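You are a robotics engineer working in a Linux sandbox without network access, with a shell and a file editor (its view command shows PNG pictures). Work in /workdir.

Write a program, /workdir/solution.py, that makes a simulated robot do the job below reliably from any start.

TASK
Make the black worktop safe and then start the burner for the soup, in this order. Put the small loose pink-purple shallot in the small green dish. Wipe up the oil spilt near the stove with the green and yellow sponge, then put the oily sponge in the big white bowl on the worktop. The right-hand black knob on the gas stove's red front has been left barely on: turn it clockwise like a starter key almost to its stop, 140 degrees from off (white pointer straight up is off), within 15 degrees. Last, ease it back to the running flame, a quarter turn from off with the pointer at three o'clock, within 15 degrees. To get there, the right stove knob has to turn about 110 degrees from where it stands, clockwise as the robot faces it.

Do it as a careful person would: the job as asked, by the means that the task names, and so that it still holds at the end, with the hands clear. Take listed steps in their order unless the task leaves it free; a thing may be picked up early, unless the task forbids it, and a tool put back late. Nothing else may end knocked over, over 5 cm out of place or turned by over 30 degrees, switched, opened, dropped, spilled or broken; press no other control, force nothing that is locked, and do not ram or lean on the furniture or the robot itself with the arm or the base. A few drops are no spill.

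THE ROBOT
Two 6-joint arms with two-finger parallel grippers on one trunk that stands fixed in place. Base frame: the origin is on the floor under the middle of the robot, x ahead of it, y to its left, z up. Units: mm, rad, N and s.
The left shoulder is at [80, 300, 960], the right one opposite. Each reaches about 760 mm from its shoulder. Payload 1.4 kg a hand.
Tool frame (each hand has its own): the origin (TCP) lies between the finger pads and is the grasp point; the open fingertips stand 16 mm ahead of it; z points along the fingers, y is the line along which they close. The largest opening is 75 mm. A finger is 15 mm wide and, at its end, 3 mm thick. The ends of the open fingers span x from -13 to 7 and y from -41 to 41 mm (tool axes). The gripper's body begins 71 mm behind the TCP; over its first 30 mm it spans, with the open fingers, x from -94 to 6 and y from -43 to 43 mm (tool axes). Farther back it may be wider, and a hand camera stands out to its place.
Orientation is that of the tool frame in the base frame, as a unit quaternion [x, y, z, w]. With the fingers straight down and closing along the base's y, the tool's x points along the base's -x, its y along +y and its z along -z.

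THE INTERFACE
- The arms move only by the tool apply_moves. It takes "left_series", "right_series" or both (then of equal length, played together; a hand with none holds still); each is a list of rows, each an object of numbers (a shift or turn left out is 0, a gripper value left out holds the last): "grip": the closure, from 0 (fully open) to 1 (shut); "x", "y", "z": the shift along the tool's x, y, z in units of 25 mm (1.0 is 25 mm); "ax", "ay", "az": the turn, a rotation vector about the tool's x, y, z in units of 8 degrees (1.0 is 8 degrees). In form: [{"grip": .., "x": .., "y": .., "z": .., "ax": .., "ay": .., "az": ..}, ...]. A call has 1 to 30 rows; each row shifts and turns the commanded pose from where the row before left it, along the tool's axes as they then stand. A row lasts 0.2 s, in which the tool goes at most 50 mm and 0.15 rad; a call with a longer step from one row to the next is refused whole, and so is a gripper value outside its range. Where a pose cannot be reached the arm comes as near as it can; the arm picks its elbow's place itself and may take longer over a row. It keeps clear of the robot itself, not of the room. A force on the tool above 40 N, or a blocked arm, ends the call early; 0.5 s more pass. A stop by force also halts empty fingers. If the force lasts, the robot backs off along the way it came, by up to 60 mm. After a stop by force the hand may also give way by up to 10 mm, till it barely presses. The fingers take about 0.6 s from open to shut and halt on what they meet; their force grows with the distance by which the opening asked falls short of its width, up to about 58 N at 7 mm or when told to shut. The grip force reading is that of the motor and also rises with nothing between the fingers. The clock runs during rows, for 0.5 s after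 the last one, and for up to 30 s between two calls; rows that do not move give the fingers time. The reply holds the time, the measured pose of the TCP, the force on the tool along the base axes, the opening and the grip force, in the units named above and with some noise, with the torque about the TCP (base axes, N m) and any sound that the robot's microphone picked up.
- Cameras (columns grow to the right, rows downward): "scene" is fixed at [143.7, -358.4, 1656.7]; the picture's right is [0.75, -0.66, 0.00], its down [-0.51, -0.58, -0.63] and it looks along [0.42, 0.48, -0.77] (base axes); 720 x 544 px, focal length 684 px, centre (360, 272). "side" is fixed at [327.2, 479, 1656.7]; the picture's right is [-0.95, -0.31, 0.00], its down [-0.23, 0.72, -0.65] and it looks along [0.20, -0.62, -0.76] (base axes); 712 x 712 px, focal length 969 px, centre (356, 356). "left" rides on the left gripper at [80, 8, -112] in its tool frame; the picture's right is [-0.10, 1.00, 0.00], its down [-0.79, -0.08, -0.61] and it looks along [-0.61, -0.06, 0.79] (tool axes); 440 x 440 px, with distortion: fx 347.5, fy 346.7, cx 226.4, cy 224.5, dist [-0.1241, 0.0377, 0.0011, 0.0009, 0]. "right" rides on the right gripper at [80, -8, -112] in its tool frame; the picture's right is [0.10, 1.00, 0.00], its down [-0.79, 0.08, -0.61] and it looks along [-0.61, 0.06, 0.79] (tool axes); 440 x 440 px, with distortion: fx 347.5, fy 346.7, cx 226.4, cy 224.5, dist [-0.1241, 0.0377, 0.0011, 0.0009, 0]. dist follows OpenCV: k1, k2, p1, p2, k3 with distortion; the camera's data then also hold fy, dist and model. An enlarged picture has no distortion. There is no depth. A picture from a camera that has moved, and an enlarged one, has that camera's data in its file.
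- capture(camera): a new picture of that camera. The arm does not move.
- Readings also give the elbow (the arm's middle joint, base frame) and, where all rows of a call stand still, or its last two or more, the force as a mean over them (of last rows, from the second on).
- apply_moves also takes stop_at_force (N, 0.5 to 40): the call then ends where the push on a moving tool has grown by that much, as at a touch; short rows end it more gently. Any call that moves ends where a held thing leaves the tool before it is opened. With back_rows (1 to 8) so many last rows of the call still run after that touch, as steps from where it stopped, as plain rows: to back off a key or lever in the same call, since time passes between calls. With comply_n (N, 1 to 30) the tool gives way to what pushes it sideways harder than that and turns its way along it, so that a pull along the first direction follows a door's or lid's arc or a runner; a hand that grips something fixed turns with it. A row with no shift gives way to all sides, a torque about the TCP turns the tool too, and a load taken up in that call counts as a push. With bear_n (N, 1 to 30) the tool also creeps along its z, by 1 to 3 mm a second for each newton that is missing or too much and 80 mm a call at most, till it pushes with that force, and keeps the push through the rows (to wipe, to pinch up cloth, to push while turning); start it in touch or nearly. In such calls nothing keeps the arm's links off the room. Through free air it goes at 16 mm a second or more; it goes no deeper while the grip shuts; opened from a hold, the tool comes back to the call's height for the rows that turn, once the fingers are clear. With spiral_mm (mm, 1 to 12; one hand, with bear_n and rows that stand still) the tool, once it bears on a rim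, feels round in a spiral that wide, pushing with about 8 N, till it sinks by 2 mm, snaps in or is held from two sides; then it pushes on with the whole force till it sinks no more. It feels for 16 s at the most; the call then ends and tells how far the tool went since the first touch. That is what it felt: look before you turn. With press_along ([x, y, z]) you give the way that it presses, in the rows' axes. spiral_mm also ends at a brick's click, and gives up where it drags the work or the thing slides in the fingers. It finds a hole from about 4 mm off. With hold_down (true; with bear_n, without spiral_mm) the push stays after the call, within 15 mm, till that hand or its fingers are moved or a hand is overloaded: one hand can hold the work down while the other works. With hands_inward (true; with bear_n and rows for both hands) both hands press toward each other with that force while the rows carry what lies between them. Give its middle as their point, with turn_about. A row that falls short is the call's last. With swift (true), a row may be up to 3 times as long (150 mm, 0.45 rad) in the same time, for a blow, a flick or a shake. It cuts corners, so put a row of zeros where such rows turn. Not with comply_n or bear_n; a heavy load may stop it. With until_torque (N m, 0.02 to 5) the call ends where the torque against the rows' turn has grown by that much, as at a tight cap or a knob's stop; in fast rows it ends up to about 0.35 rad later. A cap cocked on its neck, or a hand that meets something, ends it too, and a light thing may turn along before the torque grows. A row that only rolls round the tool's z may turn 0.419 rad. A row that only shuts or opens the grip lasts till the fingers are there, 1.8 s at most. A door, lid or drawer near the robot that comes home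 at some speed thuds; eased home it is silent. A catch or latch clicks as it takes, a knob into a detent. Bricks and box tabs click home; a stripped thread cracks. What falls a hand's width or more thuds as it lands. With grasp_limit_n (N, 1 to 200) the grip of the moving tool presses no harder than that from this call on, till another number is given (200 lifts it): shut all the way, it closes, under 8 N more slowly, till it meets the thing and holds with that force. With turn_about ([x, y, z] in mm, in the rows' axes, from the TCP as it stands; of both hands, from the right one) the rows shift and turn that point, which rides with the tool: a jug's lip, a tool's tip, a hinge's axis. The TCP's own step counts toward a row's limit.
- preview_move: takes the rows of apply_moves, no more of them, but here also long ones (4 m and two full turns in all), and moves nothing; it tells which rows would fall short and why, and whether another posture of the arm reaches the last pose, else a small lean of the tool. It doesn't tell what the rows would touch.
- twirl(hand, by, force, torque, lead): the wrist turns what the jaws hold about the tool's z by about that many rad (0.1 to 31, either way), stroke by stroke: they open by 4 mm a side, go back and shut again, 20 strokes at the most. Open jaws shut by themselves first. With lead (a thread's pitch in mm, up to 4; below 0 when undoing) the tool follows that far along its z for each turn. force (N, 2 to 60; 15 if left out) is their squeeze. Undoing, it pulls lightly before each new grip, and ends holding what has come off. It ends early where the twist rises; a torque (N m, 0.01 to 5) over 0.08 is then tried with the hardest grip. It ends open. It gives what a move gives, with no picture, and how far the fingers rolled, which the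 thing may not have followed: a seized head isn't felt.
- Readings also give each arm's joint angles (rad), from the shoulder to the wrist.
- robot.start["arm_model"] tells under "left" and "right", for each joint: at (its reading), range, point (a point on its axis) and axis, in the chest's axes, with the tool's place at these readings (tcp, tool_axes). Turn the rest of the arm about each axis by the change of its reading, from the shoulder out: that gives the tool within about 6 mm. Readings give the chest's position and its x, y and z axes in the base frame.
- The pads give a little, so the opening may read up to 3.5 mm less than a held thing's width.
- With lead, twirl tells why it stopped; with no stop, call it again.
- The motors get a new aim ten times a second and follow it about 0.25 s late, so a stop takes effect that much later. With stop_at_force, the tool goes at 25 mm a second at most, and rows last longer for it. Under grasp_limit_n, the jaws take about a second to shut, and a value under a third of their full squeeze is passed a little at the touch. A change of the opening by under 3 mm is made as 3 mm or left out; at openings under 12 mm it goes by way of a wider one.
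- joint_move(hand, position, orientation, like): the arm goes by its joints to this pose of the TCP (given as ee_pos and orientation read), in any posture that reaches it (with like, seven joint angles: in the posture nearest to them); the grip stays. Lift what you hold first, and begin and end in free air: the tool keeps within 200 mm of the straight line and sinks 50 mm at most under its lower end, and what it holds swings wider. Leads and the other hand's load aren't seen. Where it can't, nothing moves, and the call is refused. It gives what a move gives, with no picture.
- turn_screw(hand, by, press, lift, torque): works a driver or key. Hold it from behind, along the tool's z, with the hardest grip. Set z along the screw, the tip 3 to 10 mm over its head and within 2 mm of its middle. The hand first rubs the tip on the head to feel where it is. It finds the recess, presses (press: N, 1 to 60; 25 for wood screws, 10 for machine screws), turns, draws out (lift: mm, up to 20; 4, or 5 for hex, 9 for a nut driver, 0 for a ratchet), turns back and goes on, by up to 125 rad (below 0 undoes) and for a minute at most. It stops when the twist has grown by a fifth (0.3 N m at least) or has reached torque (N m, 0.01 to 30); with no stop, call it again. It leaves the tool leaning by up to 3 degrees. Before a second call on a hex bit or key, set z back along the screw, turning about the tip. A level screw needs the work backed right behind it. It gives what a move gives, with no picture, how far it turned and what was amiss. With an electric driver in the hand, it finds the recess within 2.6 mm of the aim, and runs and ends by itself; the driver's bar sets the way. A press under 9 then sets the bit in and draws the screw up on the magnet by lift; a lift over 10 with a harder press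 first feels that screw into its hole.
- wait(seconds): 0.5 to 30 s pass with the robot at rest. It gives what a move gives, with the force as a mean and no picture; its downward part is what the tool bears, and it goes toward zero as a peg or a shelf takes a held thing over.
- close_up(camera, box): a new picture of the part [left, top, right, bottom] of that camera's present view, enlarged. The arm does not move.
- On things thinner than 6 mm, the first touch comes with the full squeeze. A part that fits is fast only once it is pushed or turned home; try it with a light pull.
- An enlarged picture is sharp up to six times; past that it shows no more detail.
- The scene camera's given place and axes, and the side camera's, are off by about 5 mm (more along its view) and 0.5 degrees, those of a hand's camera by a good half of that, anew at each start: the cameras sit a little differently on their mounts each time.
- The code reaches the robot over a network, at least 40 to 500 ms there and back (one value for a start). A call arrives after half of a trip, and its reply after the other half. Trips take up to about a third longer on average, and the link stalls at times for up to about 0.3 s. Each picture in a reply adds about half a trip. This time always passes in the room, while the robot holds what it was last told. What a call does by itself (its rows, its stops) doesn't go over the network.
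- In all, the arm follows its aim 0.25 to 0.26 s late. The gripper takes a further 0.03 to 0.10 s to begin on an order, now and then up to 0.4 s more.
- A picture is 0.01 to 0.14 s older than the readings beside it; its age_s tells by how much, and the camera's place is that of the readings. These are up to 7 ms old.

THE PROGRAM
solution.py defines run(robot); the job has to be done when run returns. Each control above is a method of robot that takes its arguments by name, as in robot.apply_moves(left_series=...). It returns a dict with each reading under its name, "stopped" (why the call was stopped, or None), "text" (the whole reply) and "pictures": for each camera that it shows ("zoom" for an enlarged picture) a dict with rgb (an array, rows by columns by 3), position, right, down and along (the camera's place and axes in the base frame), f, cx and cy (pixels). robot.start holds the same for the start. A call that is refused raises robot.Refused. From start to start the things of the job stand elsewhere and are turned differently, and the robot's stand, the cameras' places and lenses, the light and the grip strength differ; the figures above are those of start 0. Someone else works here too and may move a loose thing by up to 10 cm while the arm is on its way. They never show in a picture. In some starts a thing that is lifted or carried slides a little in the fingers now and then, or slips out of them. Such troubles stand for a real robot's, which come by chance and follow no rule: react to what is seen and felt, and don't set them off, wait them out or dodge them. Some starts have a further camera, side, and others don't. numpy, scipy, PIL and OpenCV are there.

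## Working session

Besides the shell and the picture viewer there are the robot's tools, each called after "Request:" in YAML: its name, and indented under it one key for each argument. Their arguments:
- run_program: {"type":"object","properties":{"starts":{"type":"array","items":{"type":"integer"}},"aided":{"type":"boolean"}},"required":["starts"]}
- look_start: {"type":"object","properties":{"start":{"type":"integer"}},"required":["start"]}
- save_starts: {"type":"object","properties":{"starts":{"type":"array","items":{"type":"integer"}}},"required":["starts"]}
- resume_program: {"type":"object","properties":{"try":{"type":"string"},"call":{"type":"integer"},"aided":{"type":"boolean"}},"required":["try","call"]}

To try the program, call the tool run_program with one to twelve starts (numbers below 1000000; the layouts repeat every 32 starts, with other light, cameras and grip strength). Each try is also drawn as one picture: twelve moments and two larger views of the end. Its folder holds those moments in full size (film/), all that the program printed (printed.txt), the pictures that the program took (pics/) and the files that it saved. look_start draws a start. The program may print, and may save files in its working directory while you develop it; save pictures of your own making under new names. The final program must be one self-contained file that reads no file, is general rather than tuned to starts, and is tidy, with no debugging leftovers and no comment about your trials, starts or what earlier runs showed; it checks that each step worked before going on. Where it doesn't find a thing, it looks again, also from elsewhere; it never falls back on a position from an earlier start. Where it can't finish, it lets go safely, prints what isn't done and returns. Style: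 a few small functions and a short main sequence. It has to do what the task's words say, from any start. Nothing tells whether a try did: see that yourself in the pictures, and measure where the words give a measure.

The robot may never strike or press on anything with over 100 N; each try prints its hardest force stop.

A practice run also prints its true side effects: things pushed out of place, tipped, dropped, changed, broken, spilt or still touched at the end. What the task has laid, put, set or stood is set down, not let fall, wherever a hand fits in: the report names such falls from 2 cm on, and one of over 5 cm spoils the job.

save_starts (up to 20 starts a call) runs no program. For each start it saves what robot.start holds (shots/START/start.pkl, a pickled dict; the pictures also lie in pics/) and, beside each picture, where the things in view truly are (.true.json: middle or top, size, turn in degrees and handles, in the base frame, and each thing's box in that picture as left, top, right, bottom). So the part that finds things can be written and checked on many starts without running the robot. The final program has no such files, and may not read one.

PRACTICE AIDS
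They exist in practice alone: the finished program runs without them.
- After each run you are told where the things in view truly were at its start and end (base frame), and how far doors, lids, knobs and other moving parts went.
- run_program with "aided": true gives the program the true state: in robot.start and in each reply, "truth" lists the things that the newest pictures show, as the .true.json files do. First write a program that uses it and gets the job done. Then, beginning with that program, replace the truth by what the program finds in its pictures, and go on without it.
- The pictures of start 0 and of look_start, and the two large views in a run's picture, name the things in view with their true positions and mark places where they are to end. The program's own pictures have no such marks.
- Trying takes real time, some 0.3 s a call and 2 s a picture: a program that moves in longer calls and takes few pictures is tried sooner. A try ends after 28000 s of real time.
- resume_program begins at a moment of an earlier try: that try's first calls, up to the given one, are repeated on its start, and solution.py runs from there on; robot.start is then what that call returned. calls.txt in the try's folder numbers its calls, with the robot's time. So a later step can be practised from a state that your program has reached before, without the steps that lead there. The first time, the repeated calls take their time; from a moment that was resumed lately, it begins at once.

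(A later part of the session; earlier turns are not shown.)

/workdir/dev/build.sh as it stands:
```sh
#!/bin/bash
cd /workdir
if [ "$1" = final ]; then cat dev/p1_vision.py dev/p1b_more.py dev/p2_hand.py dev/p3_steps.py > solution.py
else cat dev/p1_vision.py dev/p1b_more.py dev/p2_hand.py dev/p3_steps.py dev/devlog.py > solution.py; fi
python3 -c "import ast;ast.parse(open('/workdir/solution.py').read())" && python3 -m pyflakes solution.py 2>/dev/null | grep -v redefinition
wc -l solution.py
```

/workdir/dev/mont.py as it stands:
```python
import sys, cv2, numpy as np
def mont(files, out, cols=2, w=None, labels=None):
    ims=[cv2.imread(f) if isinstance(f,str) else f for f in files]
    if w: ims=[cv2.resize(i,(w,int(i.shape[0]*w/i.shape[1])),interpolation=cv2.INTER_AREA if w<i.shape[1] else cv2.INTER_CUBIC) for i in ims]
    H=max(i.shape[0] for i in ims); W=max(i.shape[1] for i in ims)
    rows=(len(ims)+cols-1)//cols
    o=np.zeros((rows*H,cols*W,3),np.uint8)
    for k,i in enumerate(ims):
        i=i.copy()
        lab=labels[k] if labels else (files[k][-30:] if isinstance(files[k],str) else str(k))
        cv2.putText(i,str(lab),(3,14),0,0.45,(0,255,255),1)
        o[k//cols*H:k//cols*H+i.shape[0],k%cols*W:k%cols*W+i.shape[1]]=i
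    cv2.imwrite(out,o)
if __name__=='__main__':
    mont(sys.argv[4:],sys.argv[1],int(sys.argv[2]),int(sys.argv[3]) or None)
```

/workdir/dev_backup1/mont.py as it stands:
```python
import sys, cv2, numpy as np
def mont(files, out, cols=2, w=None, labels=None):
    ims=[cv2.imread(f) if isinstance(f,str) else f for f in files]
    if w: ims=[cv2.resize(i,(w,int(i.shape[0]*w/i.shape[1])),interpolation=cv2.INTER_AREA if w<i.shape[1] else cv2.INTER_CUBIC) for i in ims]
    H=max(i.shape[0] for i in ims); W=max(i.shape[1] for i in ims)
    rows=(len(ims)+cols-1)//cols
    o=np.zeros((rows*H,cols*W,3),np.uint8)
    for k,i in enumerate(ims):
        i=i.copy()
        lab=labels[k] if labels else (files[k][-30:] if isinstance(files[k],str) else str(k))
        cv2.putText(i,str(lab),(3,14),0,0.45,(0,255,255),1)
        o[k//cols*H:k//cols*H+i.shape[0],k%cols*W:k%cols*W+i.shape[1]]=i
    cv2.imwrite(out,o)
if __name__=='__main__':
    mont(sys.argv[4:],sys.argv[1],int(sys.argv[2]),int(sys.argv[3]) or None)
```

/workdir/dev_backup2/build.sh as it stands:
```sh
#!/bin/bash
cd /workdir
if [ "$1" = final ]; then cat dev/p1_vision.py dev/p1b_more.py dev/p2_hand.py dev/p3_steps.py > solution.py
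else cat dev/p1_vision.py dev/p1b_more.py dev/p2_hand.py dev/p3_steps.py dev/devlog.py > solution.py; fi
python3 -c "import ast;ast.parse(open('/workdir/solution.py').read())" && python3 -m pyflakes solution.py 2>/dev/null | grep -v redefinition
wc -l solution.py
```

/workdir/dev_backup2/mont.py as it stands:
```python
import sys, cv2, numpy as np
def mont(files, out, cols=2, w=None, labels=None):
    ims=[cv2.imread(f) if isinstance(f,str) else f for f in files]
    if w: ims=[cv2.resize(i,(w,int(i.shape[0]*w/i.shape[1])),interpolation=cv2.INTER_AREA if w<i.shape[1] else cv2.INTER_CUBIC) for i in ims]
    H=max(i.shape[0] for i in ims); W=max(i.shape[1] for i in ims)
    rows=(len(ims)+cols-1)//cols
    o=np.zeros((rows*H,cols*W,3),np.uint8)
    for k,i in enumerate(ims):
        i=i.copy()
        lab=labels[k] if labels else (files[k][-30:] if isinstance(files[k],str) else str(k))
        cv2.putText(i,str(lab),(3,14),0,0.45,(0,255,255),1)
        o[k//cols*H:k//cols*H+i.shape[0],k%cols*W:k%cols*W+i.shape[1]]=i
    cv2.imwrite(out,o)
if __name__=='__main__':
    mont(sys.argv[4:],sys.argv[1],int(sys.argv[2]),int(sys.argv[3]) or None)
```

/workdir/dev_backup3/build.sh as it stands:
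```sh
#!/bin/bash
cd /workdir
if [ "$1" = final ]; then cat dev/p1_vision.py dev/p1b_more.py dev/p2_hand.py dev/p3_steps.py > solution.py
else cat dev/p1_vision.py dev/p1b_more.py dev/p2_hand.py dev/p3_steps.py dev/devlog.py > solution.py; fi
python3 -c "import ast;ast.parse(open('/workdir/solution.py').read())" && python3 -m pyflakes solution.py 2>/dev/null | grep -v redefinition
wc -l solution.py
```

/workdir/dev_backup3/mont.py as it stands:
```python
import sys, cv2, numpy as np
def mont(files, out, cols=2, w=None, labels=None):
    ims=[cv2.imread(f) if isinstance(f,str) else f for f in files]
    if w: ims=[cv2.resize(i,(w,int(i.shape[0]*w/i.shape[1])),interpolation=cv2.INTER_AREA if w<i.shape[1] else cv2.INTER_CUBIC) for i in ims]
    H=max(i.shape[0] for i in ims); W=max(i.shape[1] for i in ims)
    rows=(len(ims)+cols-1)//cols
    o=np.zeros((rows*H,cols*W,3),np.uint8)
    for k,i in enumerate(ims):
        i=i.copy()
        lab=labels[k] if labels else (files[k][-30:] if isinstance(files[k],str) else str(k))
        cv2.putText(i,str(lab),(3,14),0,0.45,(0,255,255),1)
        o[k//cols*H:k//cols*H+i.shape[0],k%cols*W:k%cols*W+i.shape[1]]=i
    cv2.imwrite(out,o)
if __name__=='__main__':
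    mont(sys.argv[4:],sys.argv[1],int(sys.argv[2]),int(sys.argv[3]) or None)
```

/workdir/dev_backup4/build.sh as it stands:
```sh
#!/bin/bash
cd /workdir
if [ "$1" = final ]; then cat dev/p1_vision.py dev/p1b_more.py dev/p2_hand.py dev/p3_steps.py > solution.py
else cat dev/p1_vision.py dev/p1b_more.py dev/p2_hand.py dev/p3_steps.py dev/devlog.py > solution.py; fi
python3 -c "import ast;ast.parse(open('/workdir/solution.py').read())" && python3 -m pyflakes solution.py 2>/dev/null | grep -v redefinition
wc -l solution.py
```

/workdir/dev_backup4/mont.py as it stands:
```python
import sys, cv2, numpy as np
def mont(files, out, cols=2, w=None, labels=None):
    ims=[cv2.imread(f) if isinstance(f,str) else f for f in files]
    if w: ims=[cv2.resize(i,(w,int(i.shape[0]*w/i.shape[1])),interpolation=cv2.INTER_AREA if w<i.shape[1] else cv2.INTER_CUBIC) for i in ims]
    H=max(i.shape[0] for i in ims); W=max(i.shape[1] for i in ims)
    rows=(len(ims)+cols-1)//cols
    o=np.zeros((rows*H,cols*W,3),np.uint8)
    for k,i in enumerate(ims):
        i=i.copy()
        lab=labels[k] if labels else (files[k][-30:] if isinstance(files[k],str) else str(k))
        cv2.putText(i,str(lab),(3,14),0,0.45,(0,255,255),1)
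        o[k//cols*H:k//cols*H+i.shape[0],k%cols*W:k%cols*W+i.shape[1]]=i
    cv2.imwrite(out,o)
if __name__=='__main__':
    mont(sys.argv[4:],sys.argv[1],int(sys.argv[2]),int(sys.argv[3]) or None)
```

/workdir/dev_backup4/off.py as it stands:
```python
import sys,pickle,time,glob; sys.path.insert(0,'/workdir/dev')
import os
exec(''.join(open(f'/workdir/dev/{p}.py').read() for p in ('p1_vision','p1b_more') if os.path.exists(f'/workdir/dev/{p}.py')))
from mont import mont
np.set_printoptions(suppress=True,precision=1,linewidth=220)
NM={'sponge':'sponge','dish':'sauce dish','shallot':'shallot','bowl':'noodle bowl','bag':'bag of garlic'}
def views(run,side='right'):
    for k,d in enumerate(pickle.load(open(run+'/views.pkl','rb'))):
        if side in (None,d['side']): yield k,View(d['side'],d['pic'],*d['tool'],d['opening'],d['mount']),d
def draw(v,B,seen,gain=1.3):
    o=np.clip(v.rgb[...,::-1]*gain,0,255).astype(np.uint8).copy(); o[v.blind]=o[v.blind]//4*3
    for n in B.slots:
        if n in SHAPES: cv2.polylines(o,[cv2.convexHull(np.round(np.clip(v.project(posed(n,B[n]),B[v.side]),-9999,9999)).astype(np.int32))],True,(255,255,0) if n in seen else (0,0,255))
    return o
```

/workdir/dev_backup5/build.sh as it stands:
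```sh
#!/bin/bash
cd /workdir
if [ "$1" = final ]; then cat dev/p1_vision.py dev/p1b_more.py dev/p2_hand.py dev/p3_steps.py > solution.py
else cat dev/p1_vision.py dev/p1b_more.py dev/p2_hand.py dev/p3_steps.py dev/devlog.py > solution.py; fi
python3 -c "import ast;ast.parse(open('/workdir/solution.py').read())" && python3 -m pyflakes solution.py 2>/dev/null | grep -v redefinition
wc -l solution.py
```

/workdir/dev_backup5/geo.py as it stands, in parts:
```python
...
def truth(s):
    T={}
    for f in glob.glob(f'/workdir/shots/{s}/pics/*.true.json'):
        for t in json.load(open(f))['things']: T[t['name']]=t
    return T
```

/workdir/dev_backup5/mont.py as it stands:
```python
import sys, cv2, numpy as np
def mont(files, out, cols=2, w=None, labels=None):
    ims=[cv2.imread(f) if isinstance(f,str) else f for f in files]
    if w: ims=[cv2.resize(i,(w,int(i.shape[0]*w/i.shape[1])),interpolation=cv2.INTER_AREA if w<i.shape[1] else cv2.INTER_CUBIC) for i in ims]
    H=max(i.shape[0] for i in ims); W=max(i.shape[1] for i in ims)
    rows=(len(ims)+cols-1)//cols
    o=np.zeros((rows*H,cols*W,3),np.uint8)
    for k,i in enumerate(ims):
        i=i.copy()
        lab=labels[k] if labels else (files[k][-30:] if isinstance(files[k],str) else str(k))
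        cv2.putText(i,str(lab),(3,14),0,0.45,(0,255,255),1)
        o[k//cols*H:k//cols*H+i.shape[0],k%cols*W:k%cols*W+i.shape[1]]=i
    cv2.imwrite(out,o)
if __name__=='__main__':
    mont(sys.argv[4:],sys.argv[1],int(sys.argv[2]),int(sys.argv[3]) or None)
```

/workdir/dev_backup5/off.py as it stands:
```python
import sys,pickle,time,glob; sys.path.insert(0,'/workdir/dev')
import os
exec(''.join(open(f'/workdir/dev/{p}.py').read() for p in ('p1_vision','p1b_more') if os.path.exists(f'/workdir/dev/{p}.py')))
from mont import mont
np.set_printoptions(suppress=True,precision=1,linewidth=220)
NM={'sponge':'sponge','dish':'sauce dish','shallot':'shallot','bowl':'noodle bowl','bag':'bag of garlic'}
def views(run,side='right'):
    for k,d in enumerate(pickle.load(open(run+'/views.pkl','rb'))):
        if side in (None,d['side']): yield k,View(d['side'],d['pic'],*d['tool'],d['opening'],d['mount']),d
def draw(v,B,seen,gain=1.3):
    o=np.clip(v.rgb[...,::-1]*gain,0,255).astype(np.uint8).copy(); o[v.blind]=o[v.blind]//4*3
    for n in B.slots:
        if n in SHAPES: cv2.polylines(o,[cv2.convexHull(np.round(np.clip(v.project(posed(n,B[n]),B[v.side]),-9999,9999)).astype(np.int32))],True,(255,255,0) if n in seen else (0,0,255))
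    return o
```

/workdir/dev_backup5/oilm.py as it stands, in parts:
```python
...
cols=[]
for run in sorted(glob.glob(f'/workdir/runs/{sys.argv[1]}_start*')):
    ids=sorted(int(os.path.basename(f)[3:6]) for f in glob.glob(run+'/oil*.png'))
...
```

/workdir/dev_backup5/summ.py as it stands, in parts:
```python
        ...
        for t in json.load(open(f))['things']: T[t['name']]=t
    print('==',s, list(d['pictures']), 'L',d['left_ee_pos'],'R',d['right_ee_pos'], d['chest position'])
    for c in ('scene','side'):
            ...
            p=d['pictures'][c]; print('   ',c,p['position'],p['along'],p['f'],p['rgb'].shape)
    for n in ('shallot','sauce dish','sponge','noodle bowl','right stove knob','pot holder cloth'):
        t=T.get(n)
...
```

View /workdir/dev/m1.png

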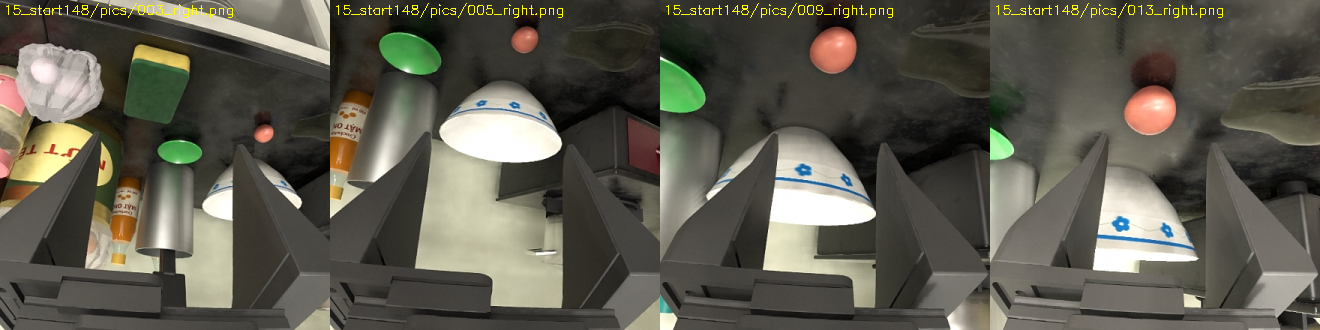

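View /workdir/runs/015_start130/film.png

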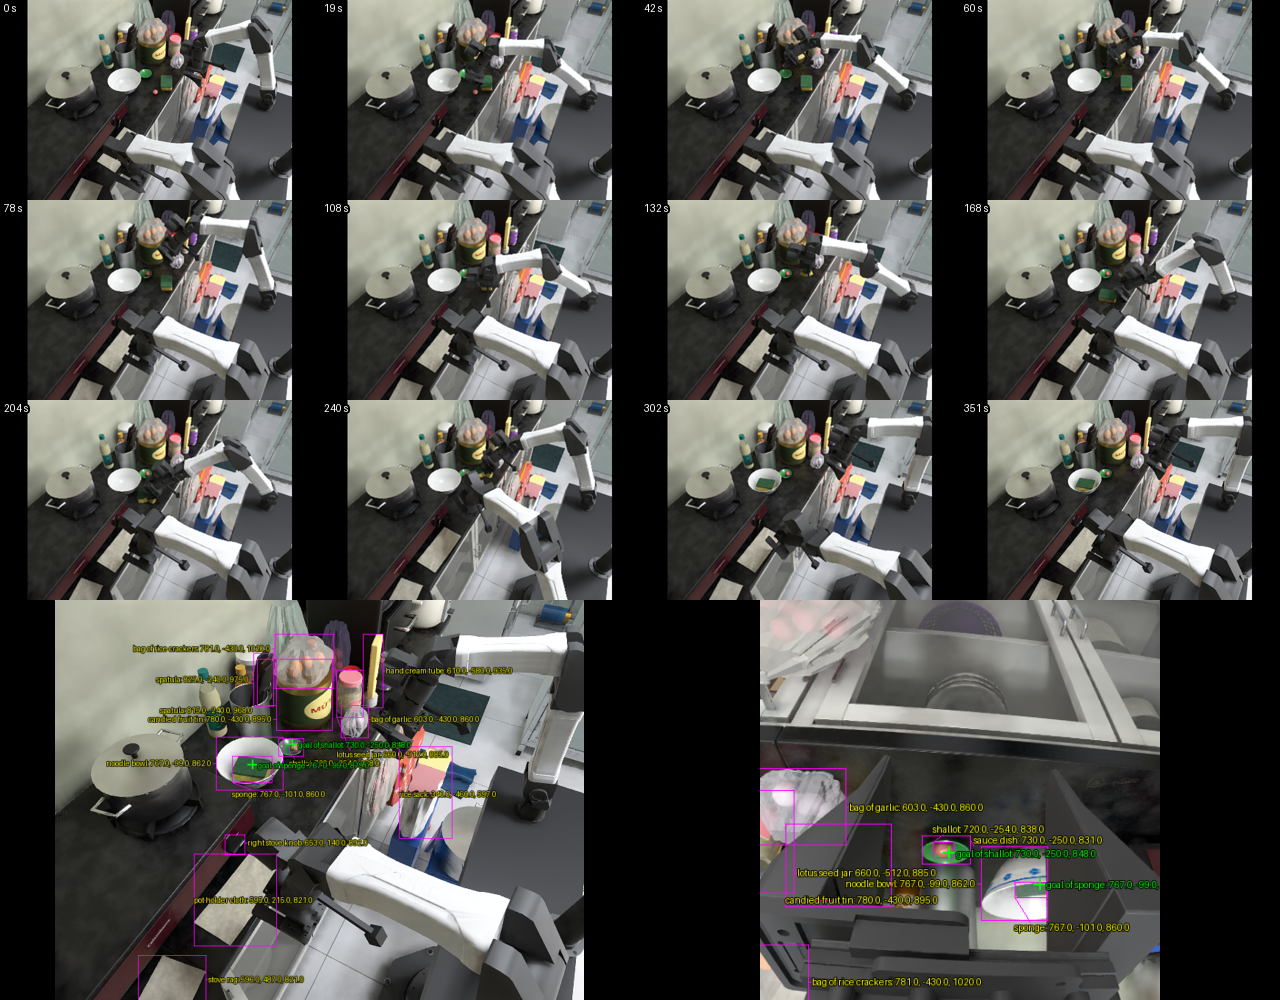

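View /workdir/runs/015_start147/film.png

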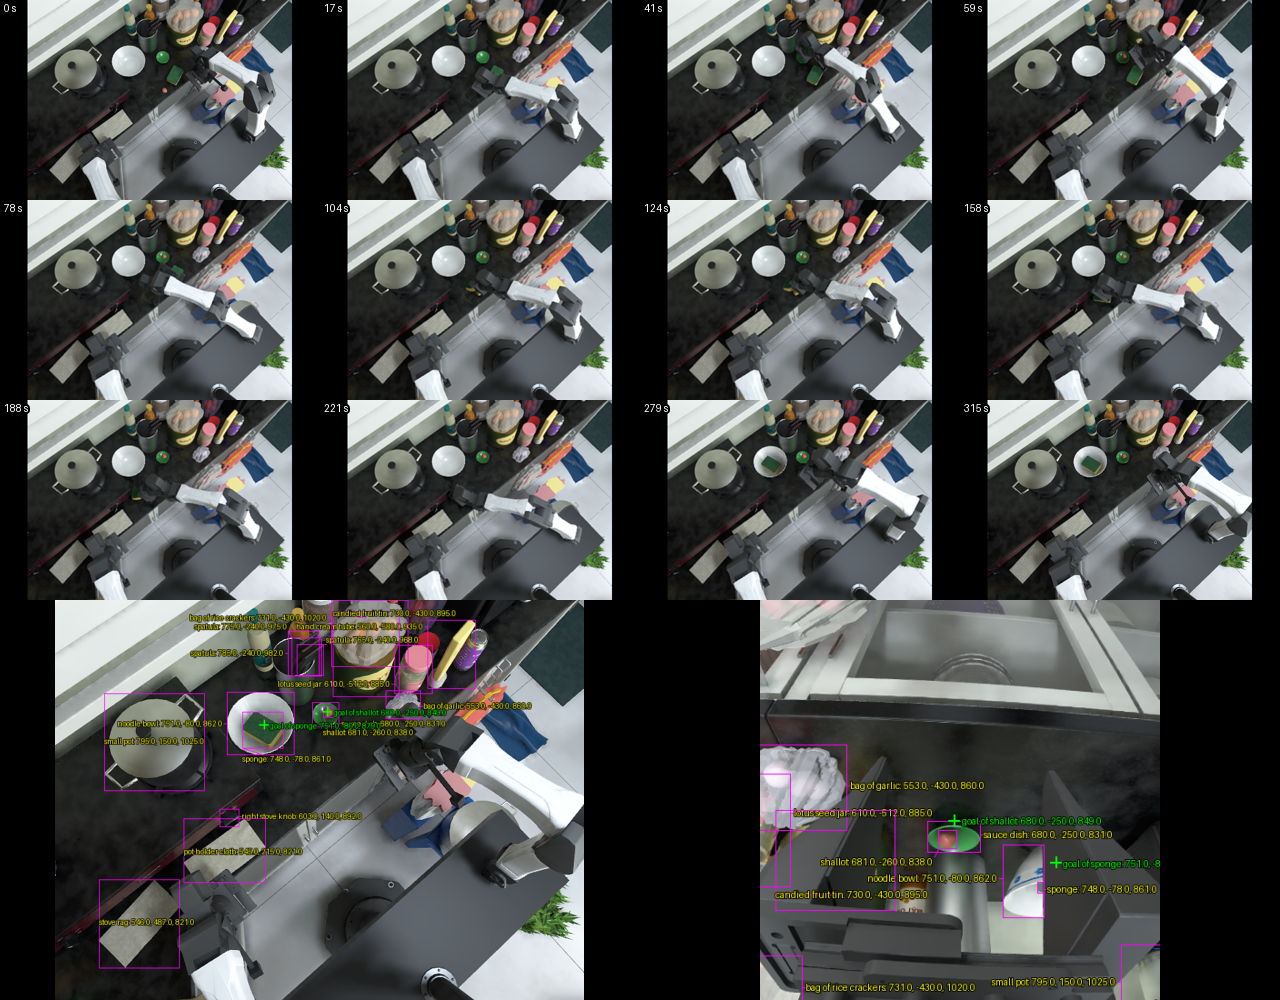

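```bash
cd /workdir && cat runs/015_start148/pics/103_left.json | head -c 600; echo; cat > dev/oilf.py <<'E'
"""oil before / after (rectified) from the pics of a run: python3 dev/oilf.py 015"""
import sys,glob,cv2,numpy as np,os,json
sys.path.insert(0,'/workdir/dev'); import geo
cols=[]
def rect(f,c):
    d=json.load(open(f[:-4]+'.json')); im=cv2.imread(f)
    K=np.array([[d['f'],0,d['cx']],[0,d['fy'],d['cy']],[0,0,1]]); im=cv2.undistort(im,K,np.array(d['dist'],float))
    g=np.mgrid[100:-100:-1,100:-100:-1].transpose(1,2,0)*1.0+c[:2]; P=np.dstack([g,np.full(g.shape[:2],820.)])-d['position']
    z=P@d['along']; u=P@d['right']/z*d['f']+d['cx']; v=P@d['down']/z*d['fy']+d['cy']
    o=cv2.remap(im,u.astype(np.float32),v.astype(np.float32),cv2.INTER_LINEAR).astype(float)
    return o,(u[100,100],v[100,100],z[100,100])
for run in sorted(glob.glob(f'/workdir/runs/{sys.argv[1]}_start*')):
    n=int(run.split('start')[-1]); c=np.array(geo.truth(n%32)['right stove knob']['centre'])+[-48,-190,0]
    good={'left':[],'right':[]}
    for f in sorted(glob.glob(run+'/pics/*_left.png')+glob.glob(run+'/pics/*_right.png')):
        o,(u,v,z)=rect(f,c)
        if 170<u<280 and 40<v<150 and 230<z<340: good[f[:-4].split('_')[-1]].append((f,o))
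    ims=[]
    for f,o in good['right'][:1]+good['left'][-2:]:
        o=np.clip((o-np.median(o[60:140,60:140],(0,1)))*3+100,0,255).astype(np.uint8); cv2.putText(o,f'{n} '+os.path.basename(f)[:5],(3,14),0,.45,(0,255,255)); ims.append(o)
    while len(ims)<3: ims.append(np.zeros((200,200,3),np.uint8))
    cols.append(np.vstack(ims))
while len(cols)>6 and len(cols)%6: cols.append(cols[0]*0)
cv2.imwrite('/workdir/dev/m1.png',np.vstack([np.hstack(cols[i:i+6]) for i in range(0,len(cols),6)]))
E
rm -f dev/m1.png; python3 dev/oilf.py 015
```

```text
{"position": [383.9, 123.2, 1040.7], "right": [0.5629, 0.8249, 0.0527], "down": [0.3338, -0.2852, 0.8985], "along": [0.7562, -0.4881, -0.4358], "f": 347.5, "cx": 226.4, "cy": 224.5, "fy": 346.7, "dist": [-0.1241, 0.0377, 0.0011, 0.0009, 0], "model": "radial", "age_s": 0.052}
```

View /workdir/dev/m1.png

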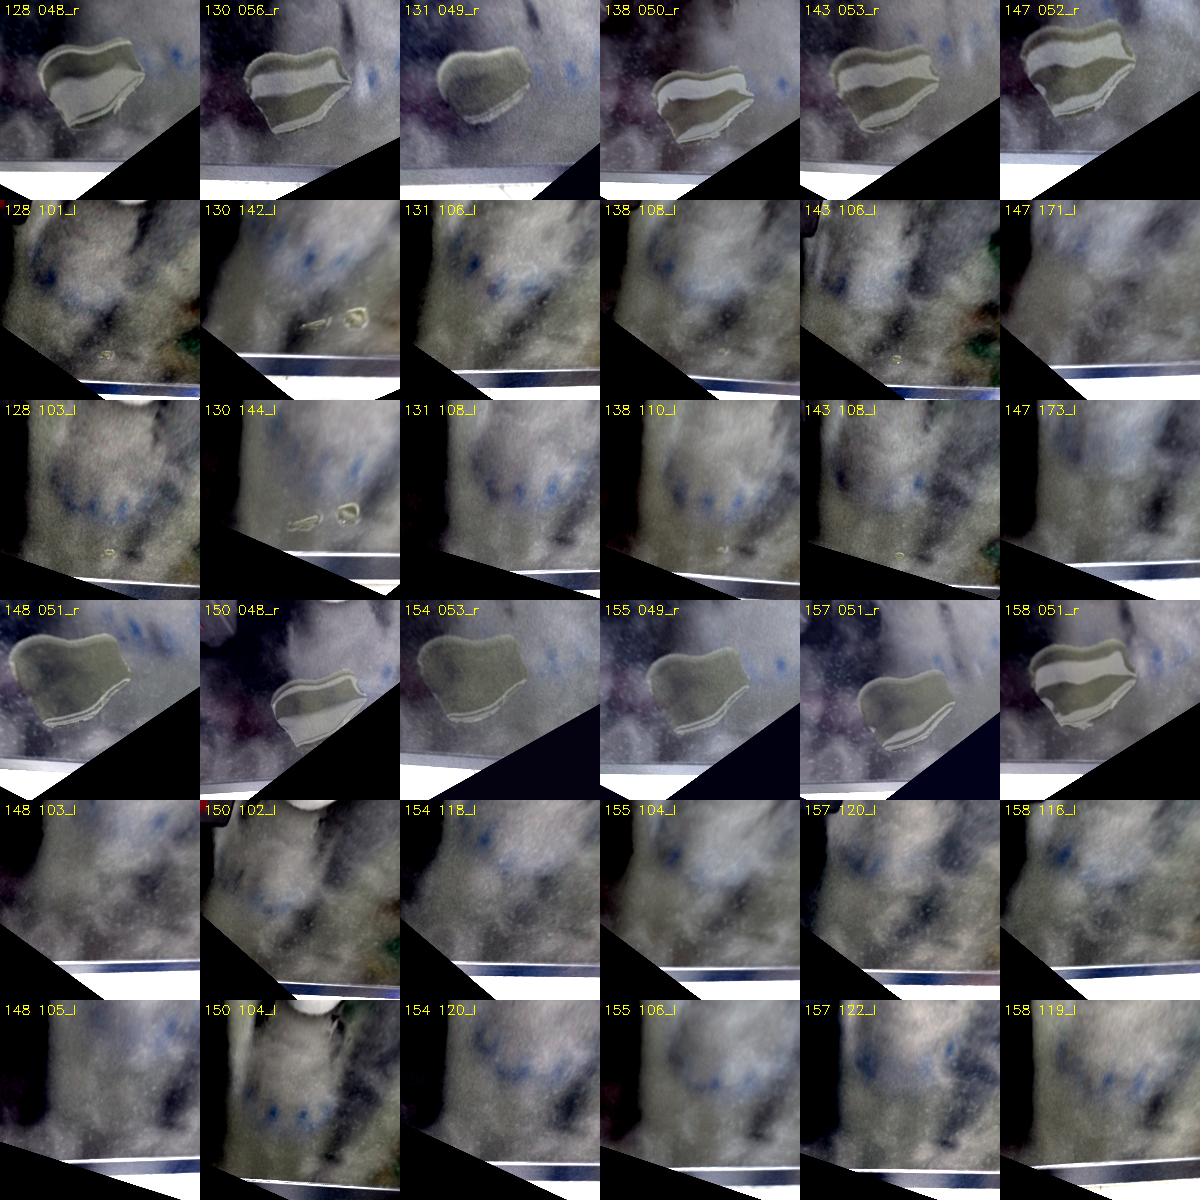

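```bash
cd /workdir && dev/build.sh
```

```text
1269 solution.py
```

Request:
run_program:
  starts: [130,147,148,157]
  aided: true

```text
start 130: the program ran to its end; ended at 288 s after 130 calls; force stops 0; side effects: none; picture: runs/016_start130/film.png
truly, at the start (base frame, mm): shallot middle [609.0, -147.0, 833.0], turned 100.0 degrees; sauce dish middle [730.0, -250.0, 831.0], turned -90.0 degrees; sponge middle [585.0, -239.0, 836.0]; noodle bowl middle [770.0, -100.0, 862.0], turned -90.0 degrees; right stove knob middle [653.0, 140.0, 892.0], turned to 30.0 degrees (shut 0.0, open 150.0); pot holder cloth middle [595.0, 215.0, 821.0], its own corners [[551.0, 317.0, 821.0], [542.0, 117.0, 821.0], [641.0, 113.0, 822.0], [650.0, 312.0, 821.0]], 100% lying open; bag of garlic middle [603.0, -430.0, 860.0], turned -90.0 degrees; stove rag middle [596.0, 487.0, 821.0], its own corners [[529.0, 577.0, 821.0], [564.0, 381.0, 821.0], [662.0, 397.0, 822.0], [627.0, 594.0, 821.0]], 100% lying open; rice sack middle [340.0, -460.0, 597.0], turned -90.0 degrees; tan hand towel middle [286.0, 593.0, 800.0], its own corners [[159.0, 619.0, 714.0], [356.0, 487.0, 713.0], [443.0, 623.0, 824.0], [244.0, 750.0, 823.0]], 64% lying open; lotus seed jar middle [660.0, -512.0, 885.0], turned -71.0 degrees; hand cream tube middle [610.0, -580.0, 935.0], turned -80.0 degrees; bag of bags middle [499.0, -491.0, 601.0], turned -90.0 degrees; left stove knob middle [653.0, 610.0, 892.0], turned to 0.0 degrees (shut 0.0, open 150.0); candied fruit tin middle [780.0, -430.0, 895.0], turned -80.0 degrees; fermented tofu jar middle [687.0, -586.0, 870.0], turned -90.0 degrees
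truly, at the end (base frame, mm): shallot middle [719.0, -254.0, 838.0], turned 104.0 degrees; sauce dish middle [730.0, -250.0, 831.0], turned -90.0 degrees; sponge middle [766.0, -102.0, 861.0]; noodle bowl middle [763.0, -100.0, 862.0], turned -81.0 degrees; right stove knob middle [653.0, 140.0, 892.0], turned to 91.0 degrees (shut 0.0, open 150.0); pot holder cloth middle [595.0, 215.0, 821.0], its own corners [[551.0, 317.0, 821.0], [542.0, 117.0, 821.0], [641.0, 113.0, 822.0], [650.0, 312.0, 821.0]], 100% lying open; bag of garlic middle [603.0, -430.0, 860.0], turned -90.0 degrees; stove rag middle [596.0, 487.0, 821.0], its own corners [[529.0, 577.0, 821.0], [564.0, 381.0, 821.0], [662.0, 397.0, 822.0], [627.0, 594.0, 821.0]], 100% lying open; lotus seed jar middle [660.0, -512.0, 885.0], turned -71.0 degrees; hand cream tube middle [610.0, -580.0, 935.0], turned -80.0 degrees; tan hand towel middle [286.0, 593.0, 800.0], its own corners [[159.0, 619.0, 714.0], [356.0, 487.0, 713.0], [443.0, 623.0, 824.0], [244.0, 750.0, 823.0]], 64% lying open; spatula middle [815.0, -240.0, 968.0], turned -90.0 degrees; bag of rice crackers middle [781.0, -430.0, 1020.0], turned -80.0 degrees; spatula middle [825.0, -240.0, 975.0], turned -90.0 degrees; candied fruit tin middle [780.0, -430.0, 895.0], turned -80.0 degrees; rice sack middle [340.0, -460.0, 597.0], turned -90.0 degrees
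truly, parts that move: right stove knob turns from 0 (shut) to 150 (open) degrees: 30 at the start, 30 to 138.1 on the way, 91 at the end; left stove knob turns from 0 (shut) to 150 (open) degrees: 0 at the start, 0 to 0 on the way, 0 at the end

start 147: the program ran to its end; ended at 284 s after 173 calls; force stops 0; side effects: none; picture: runs/016_start147/film.png
truly, at the start (base frame, mm): shallot middle [522.0, -131.0, 833.0], turned -173.0 degrees; sauce dish middle [680.0, -250.0, 831.0], turned -90.0 degrees; sponge middle [552.0, -233.0, 836.0]; noodle bowl middle [759.0, -75.0, 862.0], turned 4.0 degrees; right stove knob middle [603.0, 140.0, 892.0], turned to 30.0 degrees (shut 0.0, open 150.0); pot holder cloth middle [545.0, 215.0, 821.0], its own corners [[501.0, 317.0, 821.0], [492.0, 117.0, 821.0], [591.0, 113.0, 822.0], [600.0, 312.0, 821.0]], 100% lying open; bag of garlic middle [553.0, -430.0, 860.0], turned -90.0 degrees; stove rag middle [546.0, 487.0, 821.0], its own corners [[479.0, 577.0, 821.0], [514.0, 381.0, 821.0], [612.0, 397.0, 822.0], [577.0, 594.0, 821.0]], 100% lying open; lotus seed jar middle [610.0, -512.0, 885.0], turned -71.0 degrees; hand cream tube middle [560.0, -580.0, 935.0], turned -80.0 degrees; rice sack middle [290.0, -460.0, 597.0], turned -90.0 degrees; tan hand towel middle [236.0, 593.0, 800.0], its own corners [[109.0, 619.0, 714.0], [306.0, 487.0, 713.0], [393.0, 623.0, 824.0], [194.0, 750.0, 823.0]], 64% lying open; candied fruit tin middle [730.0, -430.0, 895.0], turned -80.0 degrees; fermented tofu jar middle [637.0, -586.0, 870.0], turned -90.0 degrees; bag of bags middle [449.0, -491.0, 601.0], turned -90.0 degrees; left stove knob middle [603.0, 610.0, 892.0], turned to 0.0 degrees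 (shut 0.0, open 150.0)
truly, at the end (base frame, mm): shallot middle [681.0, -260.0, 838.0], turned -175.0 degrees; sauce dish middle [680.0, -250.0, 831.0], turned -90.0 degrees; sponge middle [755.0, -76.0, 862.0]; noodle bowl middle [758.0, -75.0, 862.0], turned 5.0 degrees; right stove knob middle [603.0, 140.0, 892.0], turned to 93.6 degrees (shut 0.0, open 150.0); pot holder cloth middle [545.0, 215.0, 821.0], its own corners [[501.0, 317.0, 821.0], [492.0, 117.0, 821.0], [591.0, 113.0, 822.0], [600.0, 312.0, 821.0]], 100% lying open; bag of garlic middle [553.0, -430.0, 860.0], turned -90.0 degrees; stove rag middle [546.0, 487.0, 821.0], its own corners [[479.0, 577.0, 821.0], [514.0, 381.0, 821.0], [612.0, 397.0, 822.0], [577.0, 594.0, 821.0]], 100% lying open; lotus seed jar middle [610.0, -512.0, 885.0], turned -71.0 degrees; spatula middle [765.0, -240.0, 968.0], turned -90.0 degrees; hand cream tube middle [560.0, -580.0, 935.0], turned -80.0 degrees; spatula middle [775.0, -240.0, 975.0], turned -90.0 degrees; bag of rice crackers middle [731.0, -430.0, 1020.0], turned -80.0 degrees; spatula middle [785.0, -240.0, 982.0], turned -90.0 degrees; candied fruit tin middle [730.0, -430.0, 895.0], turned -80.0 degrees; small pot middle [795.0, 150.0, 1025.0], turned -80.0 degrees
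truly, parts that move: right stove knob turns from 0 (shut) to 150 (open) degrees: 30 at the start, 30 to 135.7 on the way, 93.6 at the end; left stove knob turns from 0 (shut) to 150 (open) degrees: 0 at the start, 0 to 0 on the way, 0 at the end
Trying again, as some oil is left.

start 148: the program ran to its end; ended at 245 s after 136 calls; force stops 0; side effects: none; picture: runs/016_start148/film.png
truly, at the start (base frame, mm): shallot middle [590.0, -91.0, 833.0], turned 164.0 degrees; sauce dish middle [680.0, -200.0, 831.0], turned -90.0 degrees; sponge middle [546.0, -268.0, 836.0]; noodle bowl middle [720.0, -50.0, 862.0], turned -90.0 degrees; right stove knob middle [603.0, 190.0, 892.0], turned to 30.0 degrees (shut 0.0, open 150.0); pot holder cloth middle [545.0, 265.0, 821.0], its own corners [[501.0, 367.0, 821.0], [492.0, 167.0, 821.0], [591.0, 163.0, 822.0], [600.0, 362.0, 821.0]], 100% lying open; bag of garlic middle [553.0, -380.0, 860.0], turned -90.0 degrees; lotus seed jar middle [610.0, -462.0, 885.0], turned -71.0 degrees; hand cream tube middle [560.0, -530.0, 935.0], turned -80.0 degrees; stove rag middle [546.0, 537.0, 821.0], its own corners [[479.0, 627.0, 821.0], [514.0, 431.0, 821.0], [612.0, 447.0, 822.0], [577.0, 644.0, 821.0]], 100% lying open; rice sack middle [290.0, -410.0, 597.0], turned -90.0 degrees; fermented tofu jar middle [637.0, -536.0, 870.0], turned -90.0 degrees; candied fruit tin middle [730.0, -380.0, 895.0], turned -80.0 degrees; bag of bags middle [449.0, -441.0, 601.0], turned -90.0 degrees; lime soda can middle [550.0, -630.0, 885.0], turned -75.0 degrees; bag of rice crackers middle [731.0, -380.0, 1020.0], turned -80.0 degrees
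truly, at the end (base frame, mm): shallot middle [669.0, -208.0, 838.0], turned 154.0 degrees; sauce dish middle [680.0, -200.0, 831.0], turned -90.0 degrees; sponge middle [718.0, -52.0, 859.0]; noodle bowl middle [715.0, -53.0, 862.0], turned -97.0 degrees; right stove knob middle [603.0, 190.0, 892.0], turned to 93.5 degrees (shut 0.0, open 150.0); pot holder cloth middle [545.0, 265.0, 821.0], its own corners [[501.0, 367.0, 821.0], [492.0, 167.0, 821.0], [591.0, 163.0, 822.0], [600.0, 362.0, 821.0]], 100% lying open; bag of garlic middle [553.0, -380.0, 860.0], turned -90.0 degrees; lotus seed jar middle [610.0, -462.0, 885.0], turned -71.0 degrees; hand cream tube middle [560.0, -530.0, 935.0], turned -80.0 degrees; bag of rice crackers middle [731.0, -380.0, 1020.0], turned -80.0 degrees; stove rag middle [546.0, 537.0, 821.0], its own corners [[479.0, 627.0, 821.0], [514.0, 431.0, 821.0], [612.0, 447.0, 822.0], [577.0, 644.0, 821.0]], 100% lying open; candied fruit tin middle [730.0, -380.0, 895.0], turned -80.0 degrees; spatula middle [765.0, -190.0, 968.0], turned -90.0 degrees; spatula middle [775.0, -190.0, 975.0], turned -90.0 degrees; fermented tofu jar middle [637.0, -536.0, 870.0], turned -90.0 degrees; spatula middle [785.0, -190.0, 982.0], turned -90.0 degrees
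truly, parts that move: right stove knob turns from 0 (shut) to 150 (open) degrees: 30 at the start, 30 to 135.1 on the way, 93.5 at the end

start 157: the program ran to its end; ended at 303 s after 166 calls; force stops 0; side effects: sponge was let fall 2 cm into its place; picture: runs/016_start157/film.png
truly, at the start (base frame, mm): shallot middle [500.0, -158.0, 833.0], turned -169.0 degrees; sauce dish middle [680.0, -200.0, 831.0], turned -90.0 degrees; sponge middle [587.0, -156.0, 836.0]; noodle bowl middle [752.0, -25.0, 862.0], turned -86.0 degrees; right stove knob middle [603.0, 190.0, 892.0], turned to 30.0 degrees (shut 0.0, open 150.0); pot holder cloth middle [545.0, 265.0, 821.0], its own corners [[501.0, 367.0, 821.0], [492.0, 167.0, 821.0], [591.0, 163.0, 822.0], [600.0, 362.0, 821.0]], 100% lying open; bag of garlic middle [553.0, -380.0, 860.0], turned -90.0 degrees; lotus seed jar middle [610.0, -462.0, 885.0], turned -71.0 degrees; stove rag middle [546.0, 537.0, 821.0], its own corners [[479.0, 627.0, 821.0], [514.0, 431.0, 821.0], [612.0, 447.0, 822.0], [577.0, 644.0, 821.0]], 100% lying open; hand cream tube middle [560.0, -530.0, 935.0], turned -80.0 degrees; rice sack middle [290.0, -410.0, 597.0], turned -90.0 degrees; fermented tofu jar middle [637.0, -536.0, 870.0], turned -90.0 degrees; candied fruit tin middle [730.0, -380.0, 895.0], turned -80.0 degrees; bag of bags middle [449.0, -441.0, 601.0], turned -90.0 degrees; lime soda can middle [550.0, -630.0, 885.0], turned -75.0 degrees; bag of rice crackers middle [731.0, -380.0, 1020.0], turned -80.0 degrees
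truly, at the end (base frame, mm): shallot middle [683.0, -211.0, 838.0], turned -172.0 degrees; sauce dish middle [680.0, -200.0, 831.0], turned -90.0 degrees; sponge middle [746.0, -26.0, 859.0]; noodle bowl middle [750.0, -26.0, 862.0], turned -89.0 degrees; right stove knob middle [603.0, 190.0, 892.0], turned to 94.4 degrees (shut 0.0, open 150.0); pot holder cloth middle [545.0, 265.0, 821.0], its own corners [[501.0, 367.0, 821.0], [492.0, 167.0, 821.0], [591.0, 163.0, 822.0], [600.0, 362.0, 821.0]], 100% lying open; bag of garlic middle [553.0, -380.0, 860.0], turned -90.0 degrees; lotus seed jar middle [610.0, -462.0, 885.0], turned -71.0 degrees; hand cream tube middle [560.0, -530.0, 935.0], turned -80.0 degrees; bag of rice crackers middle [732.0, -380.0, 1020.0], turned -80.0 degrees; stove rag middle [546.0, 537.0, 821.0], its own corners [[479.0, 627.0, 821.0], [514.0, 431.0, 821.0], [612.0, 447.0, 822.0], [577.0, 644.0, 821.0]], 100% lying open; candied fruit tin middle [730.0, -380.0, 895.0], turned -80.0 degrees; spatula middle [765.0, -190.0, 968.0], turned -90.0 degrees; spatula middle [775.0, -190.0, 975.0], turned -90.0 degrees; fermented tofu jar middle [637.0, -536.0, 870.0], turned -90.0 degrees; spatula middle [785.0, -190.0, 982.0], turned -90.0 degrees
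truly, parts that move: right stove knob turns from 0 (shut) to 150 (open) degrees: 30 at the start, 30 to 135.5 on the way, 94.4 at the end
Trying again, as the sponge is not in the bowl.
Trying again, as the sponge is nowhere to be seen.
```

```bash
cd /workdir && sed -n '/^> put_sponge_in_bowl/,/^> start_burner/p' runs/016_start157/log.txt | grep -v '^  #' | cut -c1-200 | awk 'NR<=40 || /lies_in|!!/'
```

```text
> put_sponge_in_bowl
> find bowl
> look_at [752.7 -24.1 867.4] 463.1875 0
    view 22 l [ 0.1 -1.   0.2 -1.6 -0.2  3.2] dis[ 683 -200]d[ 3 -1] bow*[753 -24]d[1 1] gar[ 551 -383]d[-1 -3]
> close_in bowl
    best [716.6 -38.9 897.5] head 22 tilt 65 reach 15 gap 1 False
      TRUTH sponge [589 -85 957]
    view 23 l [ 0.2 -0.9  0.2 -2.   0.1  4. ] dis[ 683 -200]d[ 3 -1] bow*[753 -24]d[1 0] gar[ 552 -383]d[-1 -3]
      TRUTH sponge [732 -27 961]
      TRUTH sponge [729 -28 939]
      TRUTH sponge [730 -27 942]
      TRUTH sponge [730 -27 946]
    view 24 l [ 0.3 -0.8  0.3 -2.8  0.8  5.4] dis[ 683 -201]d[ 4 -1] bow*[753 -24]d[2 0] gar[ 552 -383]d[-1 -4]
      TRUTH sponge [732 -27 906]
      TRUTH sponge [732 -27 899]
      TRUTH sponge [731 -28 890]
    view 25 l [ 0.3 -0.8  0.3 -2.8  0.7  5.3] dis[ 683 -201]d[ 4 -1] bow*[753 -24]d[2 0] gar[ 552 -383]d[-1 -4]
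> let_go 75.0 950
      TRUTH sponge [746 -26 859]
      TRUTH noodle bowl [750 -27 862]
> lies_in sponge bowl
> find bowl
> look_at [753.8 -24.8 867.4] 463.1875 0
    view 26 r [ 0.6 -1.5 -0.6  1.9 -0.7  4.8] dis[ 683 -201]d[ 4 -1] bow*[753 -24]d[3 1] gar[ 552 -383]d[-1 -4]
< lies_in False
!! Trying again, as the sponge is not in the bowl.
> recover
> leave_knob
> put_sponge_in_bowl
> lies_in sponge bowl
> find bowl
> look_at [753.4 -25.  867.4] 463.1875 0
    view 27 r [ 0.5 -1.5 -0.6  2.2 -0.5  4.7] dis[ 683 -201]d[ 3 -1] bow*[753 -25]d[3 1] gar[ 552 -383]d[-1 -4]
< lies_in False
> take_sponge
> find sponge
> look_at [ 600. -240.  841.] 344.5 0
    view 28 r [ 0.6 -1.9 -0.7  1.1 -3.   2.9] dis*[ 683 -200]d[ 3 -1] bow*[753 -24]d[3 1] gar*[ 553 -380]d[1 0]
> look_at [ 600. -240.  841.] 344.5 0
    view 29 r [ 0.6 -2.1 -0.6  1.3 -3.3  1.8] dis*[ 683 -200]d[ 3 -1] bow*[753 -25]d[3 1] gar*[ 554 -379]d[1 1]
!! Trying again, as the sponge is nowhere to be seen.
> lies_in sponge bowl
< lies_in True
```

```bash
cd /workdir && rm -f dev/m1.png && L=$(grep -B2 '< lies_in True' runs/016_start157/log.txt | grep 'view' | tail -1 | awk '{print $2}'); echo $L; python3 dev/mont.py dev/m1.png 3 400 runs/016_start157/v026.jpg runs/016_start157/v0$L.jpg $(ls runs/016_start148/v0*.jpg | tail -7 | head -1)
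```

```text
42
```

View /workdir/dev/m1.png

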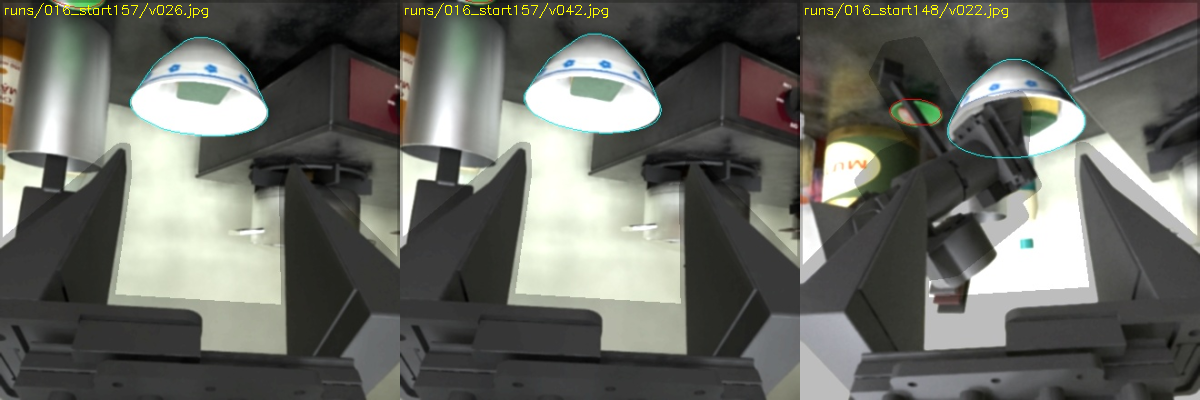

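```bash
cd /workdir && ls runs/015_start130/pics | grep png | tr '\n' ' '; echo; sed -n '55,125p' runs/015_start130/calls.txt | awk '{printf "%s:%s%s ", $1,$2,substr($4,1,1)}'; echo; sed -n 1,30p dev/t22.py
```

```text
000_left.png 000_right.png 000_scene.png 000_side.png 003_right.png 005_right.png 012_right.png 016_right.png 021_right.png 029_right.png 031_right.png 034_right.png 049_right.png 053_right.png 056_right.png 058_right.png 061_right.png 066_right.png 070_right.png 073_right.png 077_right.png 093_right.png 098_right.png 101_right.png 107_right.png 109_right.png 142_left.png 144_left.png 146_left.png 150_left.png 153_left.png 155_left.png 168_right.png 172_left.png 175_left.png 180_left.png 184_left.png 187_left.png 189_left.png 190_left.png 193_left.png 197_left.png 
55:112.9a 56:113.4c 57:116.2a 58:118.1a 59:118.6c 60:124.9a 61:127.5a 62:129.1a 63:132.1a 64:133.8a 65:138.4a 66:140.7a 67:142.9a 68:145.0a 69:146.8a 70:150.6a 71:151.1c 72:153.6a 73:157.0a 74:158.6a 75:159.2c 76:161.7a 77:163.4a 78:163.9c 79:166.4a 80:168.0a 81:169.6a 82:171.2a 83:171.7c 84:174.6a 85:175.1c 86:181.6a 87:183.7a 88:185.8a 89:188.6a 90:190.7a 91:192.9a 92:196.3a 93:199.0a 94:200.3a 95:202.9a 96:204.5a 97:207.1a 98:208.7a 99:211.3a 100:213.0a 101:215.8a 102:217.3a 103:220.0a 104:221.6a 105:224.0a 106:226.0a 107:227.6a 108:230.3a 109:233.5a 110:235.6a 111:239.6a 112:240.1c 113:243.7a 114:244.2c 115:249.1a 116:249.6c 117:253.4a 118:255.1a 119:255.6c 120:259.1a 121:261.1a 122:261.6c 123:265.3a 124:266.0c 125:268.6a 
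"""replay: bowl sightings"""
exec(open('/workdir/dev/off.py').read())
rng=np.random.default_rng(1); fc=[0,0,0]
for run in sorted(sum((glob.glob(f'runs/{a}_start*') for a in sys.argv[1:]),[])):
    B=Belief(); out=''; err=[]
    for k,v,d in list(views(run,None))[:36]:
        if 'taken' not in d: continue
        B.taken=set(d['taken']); v.blind=np.unpackbits(d['blind']).reshape(440,440)>0
        for t in B.taken: B.forget(t)
        B.drift(v); seen=sight_all(B,v); a,b='bowl' in seen,'bowl' in d['seen']
        c='.-+*'[2*a+b]; out+=c if v.side=='right' else f'[{c}]'
        if a: err.append(np.linalg.norm(B['bowl'][:2]-d['truth']['noodle bowl']['centre'][:2]))
        if a and v.side=='left' and 'sponge' in B.taken:
            for i in range(3):
                t=rng.uniform(0,6.3); w=B['bowl']+np.r_[np.cos(t),np.sin(t),0,0]*rng.uniform(30,100)
                r=trace(v,'bowl',w,v.blind|widen(coloured(v,'sponge'),3),B['left'])
                fc[0 if r is None else 1 if np.linalg.norm(r[0][:2]-B['bowl'][:2])<12 else 2]+=1
    print(run[5:],out.replace('][',''),'err max %.0f last %.0f'%(max(err),err[-1]))
print('moved: unseen, found, wrong',fc)
```

```bash
cd /workdir && cat dev/off.py; rm -f dev/m1.png; python3 - <<'E'
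import sys,cv2,numpy as np
sys.path.insert(0,'dev'); from mont import mont
ids=['058_right','077_right','093_right','098_right','101_right','109_right','142_left','144_left']
ims=[np.clip(cv2.imread(f'runs/015_start130/pics/{i}.png')[:300].astype(float)*1.7,0,255).astype(np.uint8) for i in ids]
mont(ims,'dev/m1.png',4,350,ids)
E
```

```text
import sys,pickle,time,glob; sys.path.insert(0,'/workdir/dev')
import os
exec(''.join(open(f'/workdir/dev/{p}.py').read() for p in ('p1_vision','p1b_more') if os.path.exists(f'/workdir/dev/{p}.py')))
from mont import mont
np.set_printoptions(suppress=True,precision=1,linewidth=220)
NM={'sponge':'sponge','dish':'sauce dish','shallot':'shallot','bowl':'noodle bowl','bag':'bag of garlic'}
def views(run,side='right'):
    for k,d in enumerate(pickle.load(open(run+'/views.pkl','rb'))):
        if side in (None,d['side']): yield k,View(d['side'],d['pic'],*d['tool'],d['opening'],d['mount']),d
def draw(v,B,seen,gain=1.3):
    o=np.clip(v.rgb[...,::-1]*gain,0,255).astype(np.uint8).copy(); o[v.blind]=o[v.blind]//4*3
    for n in B.slots:
        if n in SHAPES: cv2.polylines(o,[cv2.convexHull(np.round(np.clip(v.project(posed(n,B[n]),B[v.side]),-9999,9999)).astype(np.int32))],True,(255,255,0) if n in seen else (0,0,255))
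    return o
```

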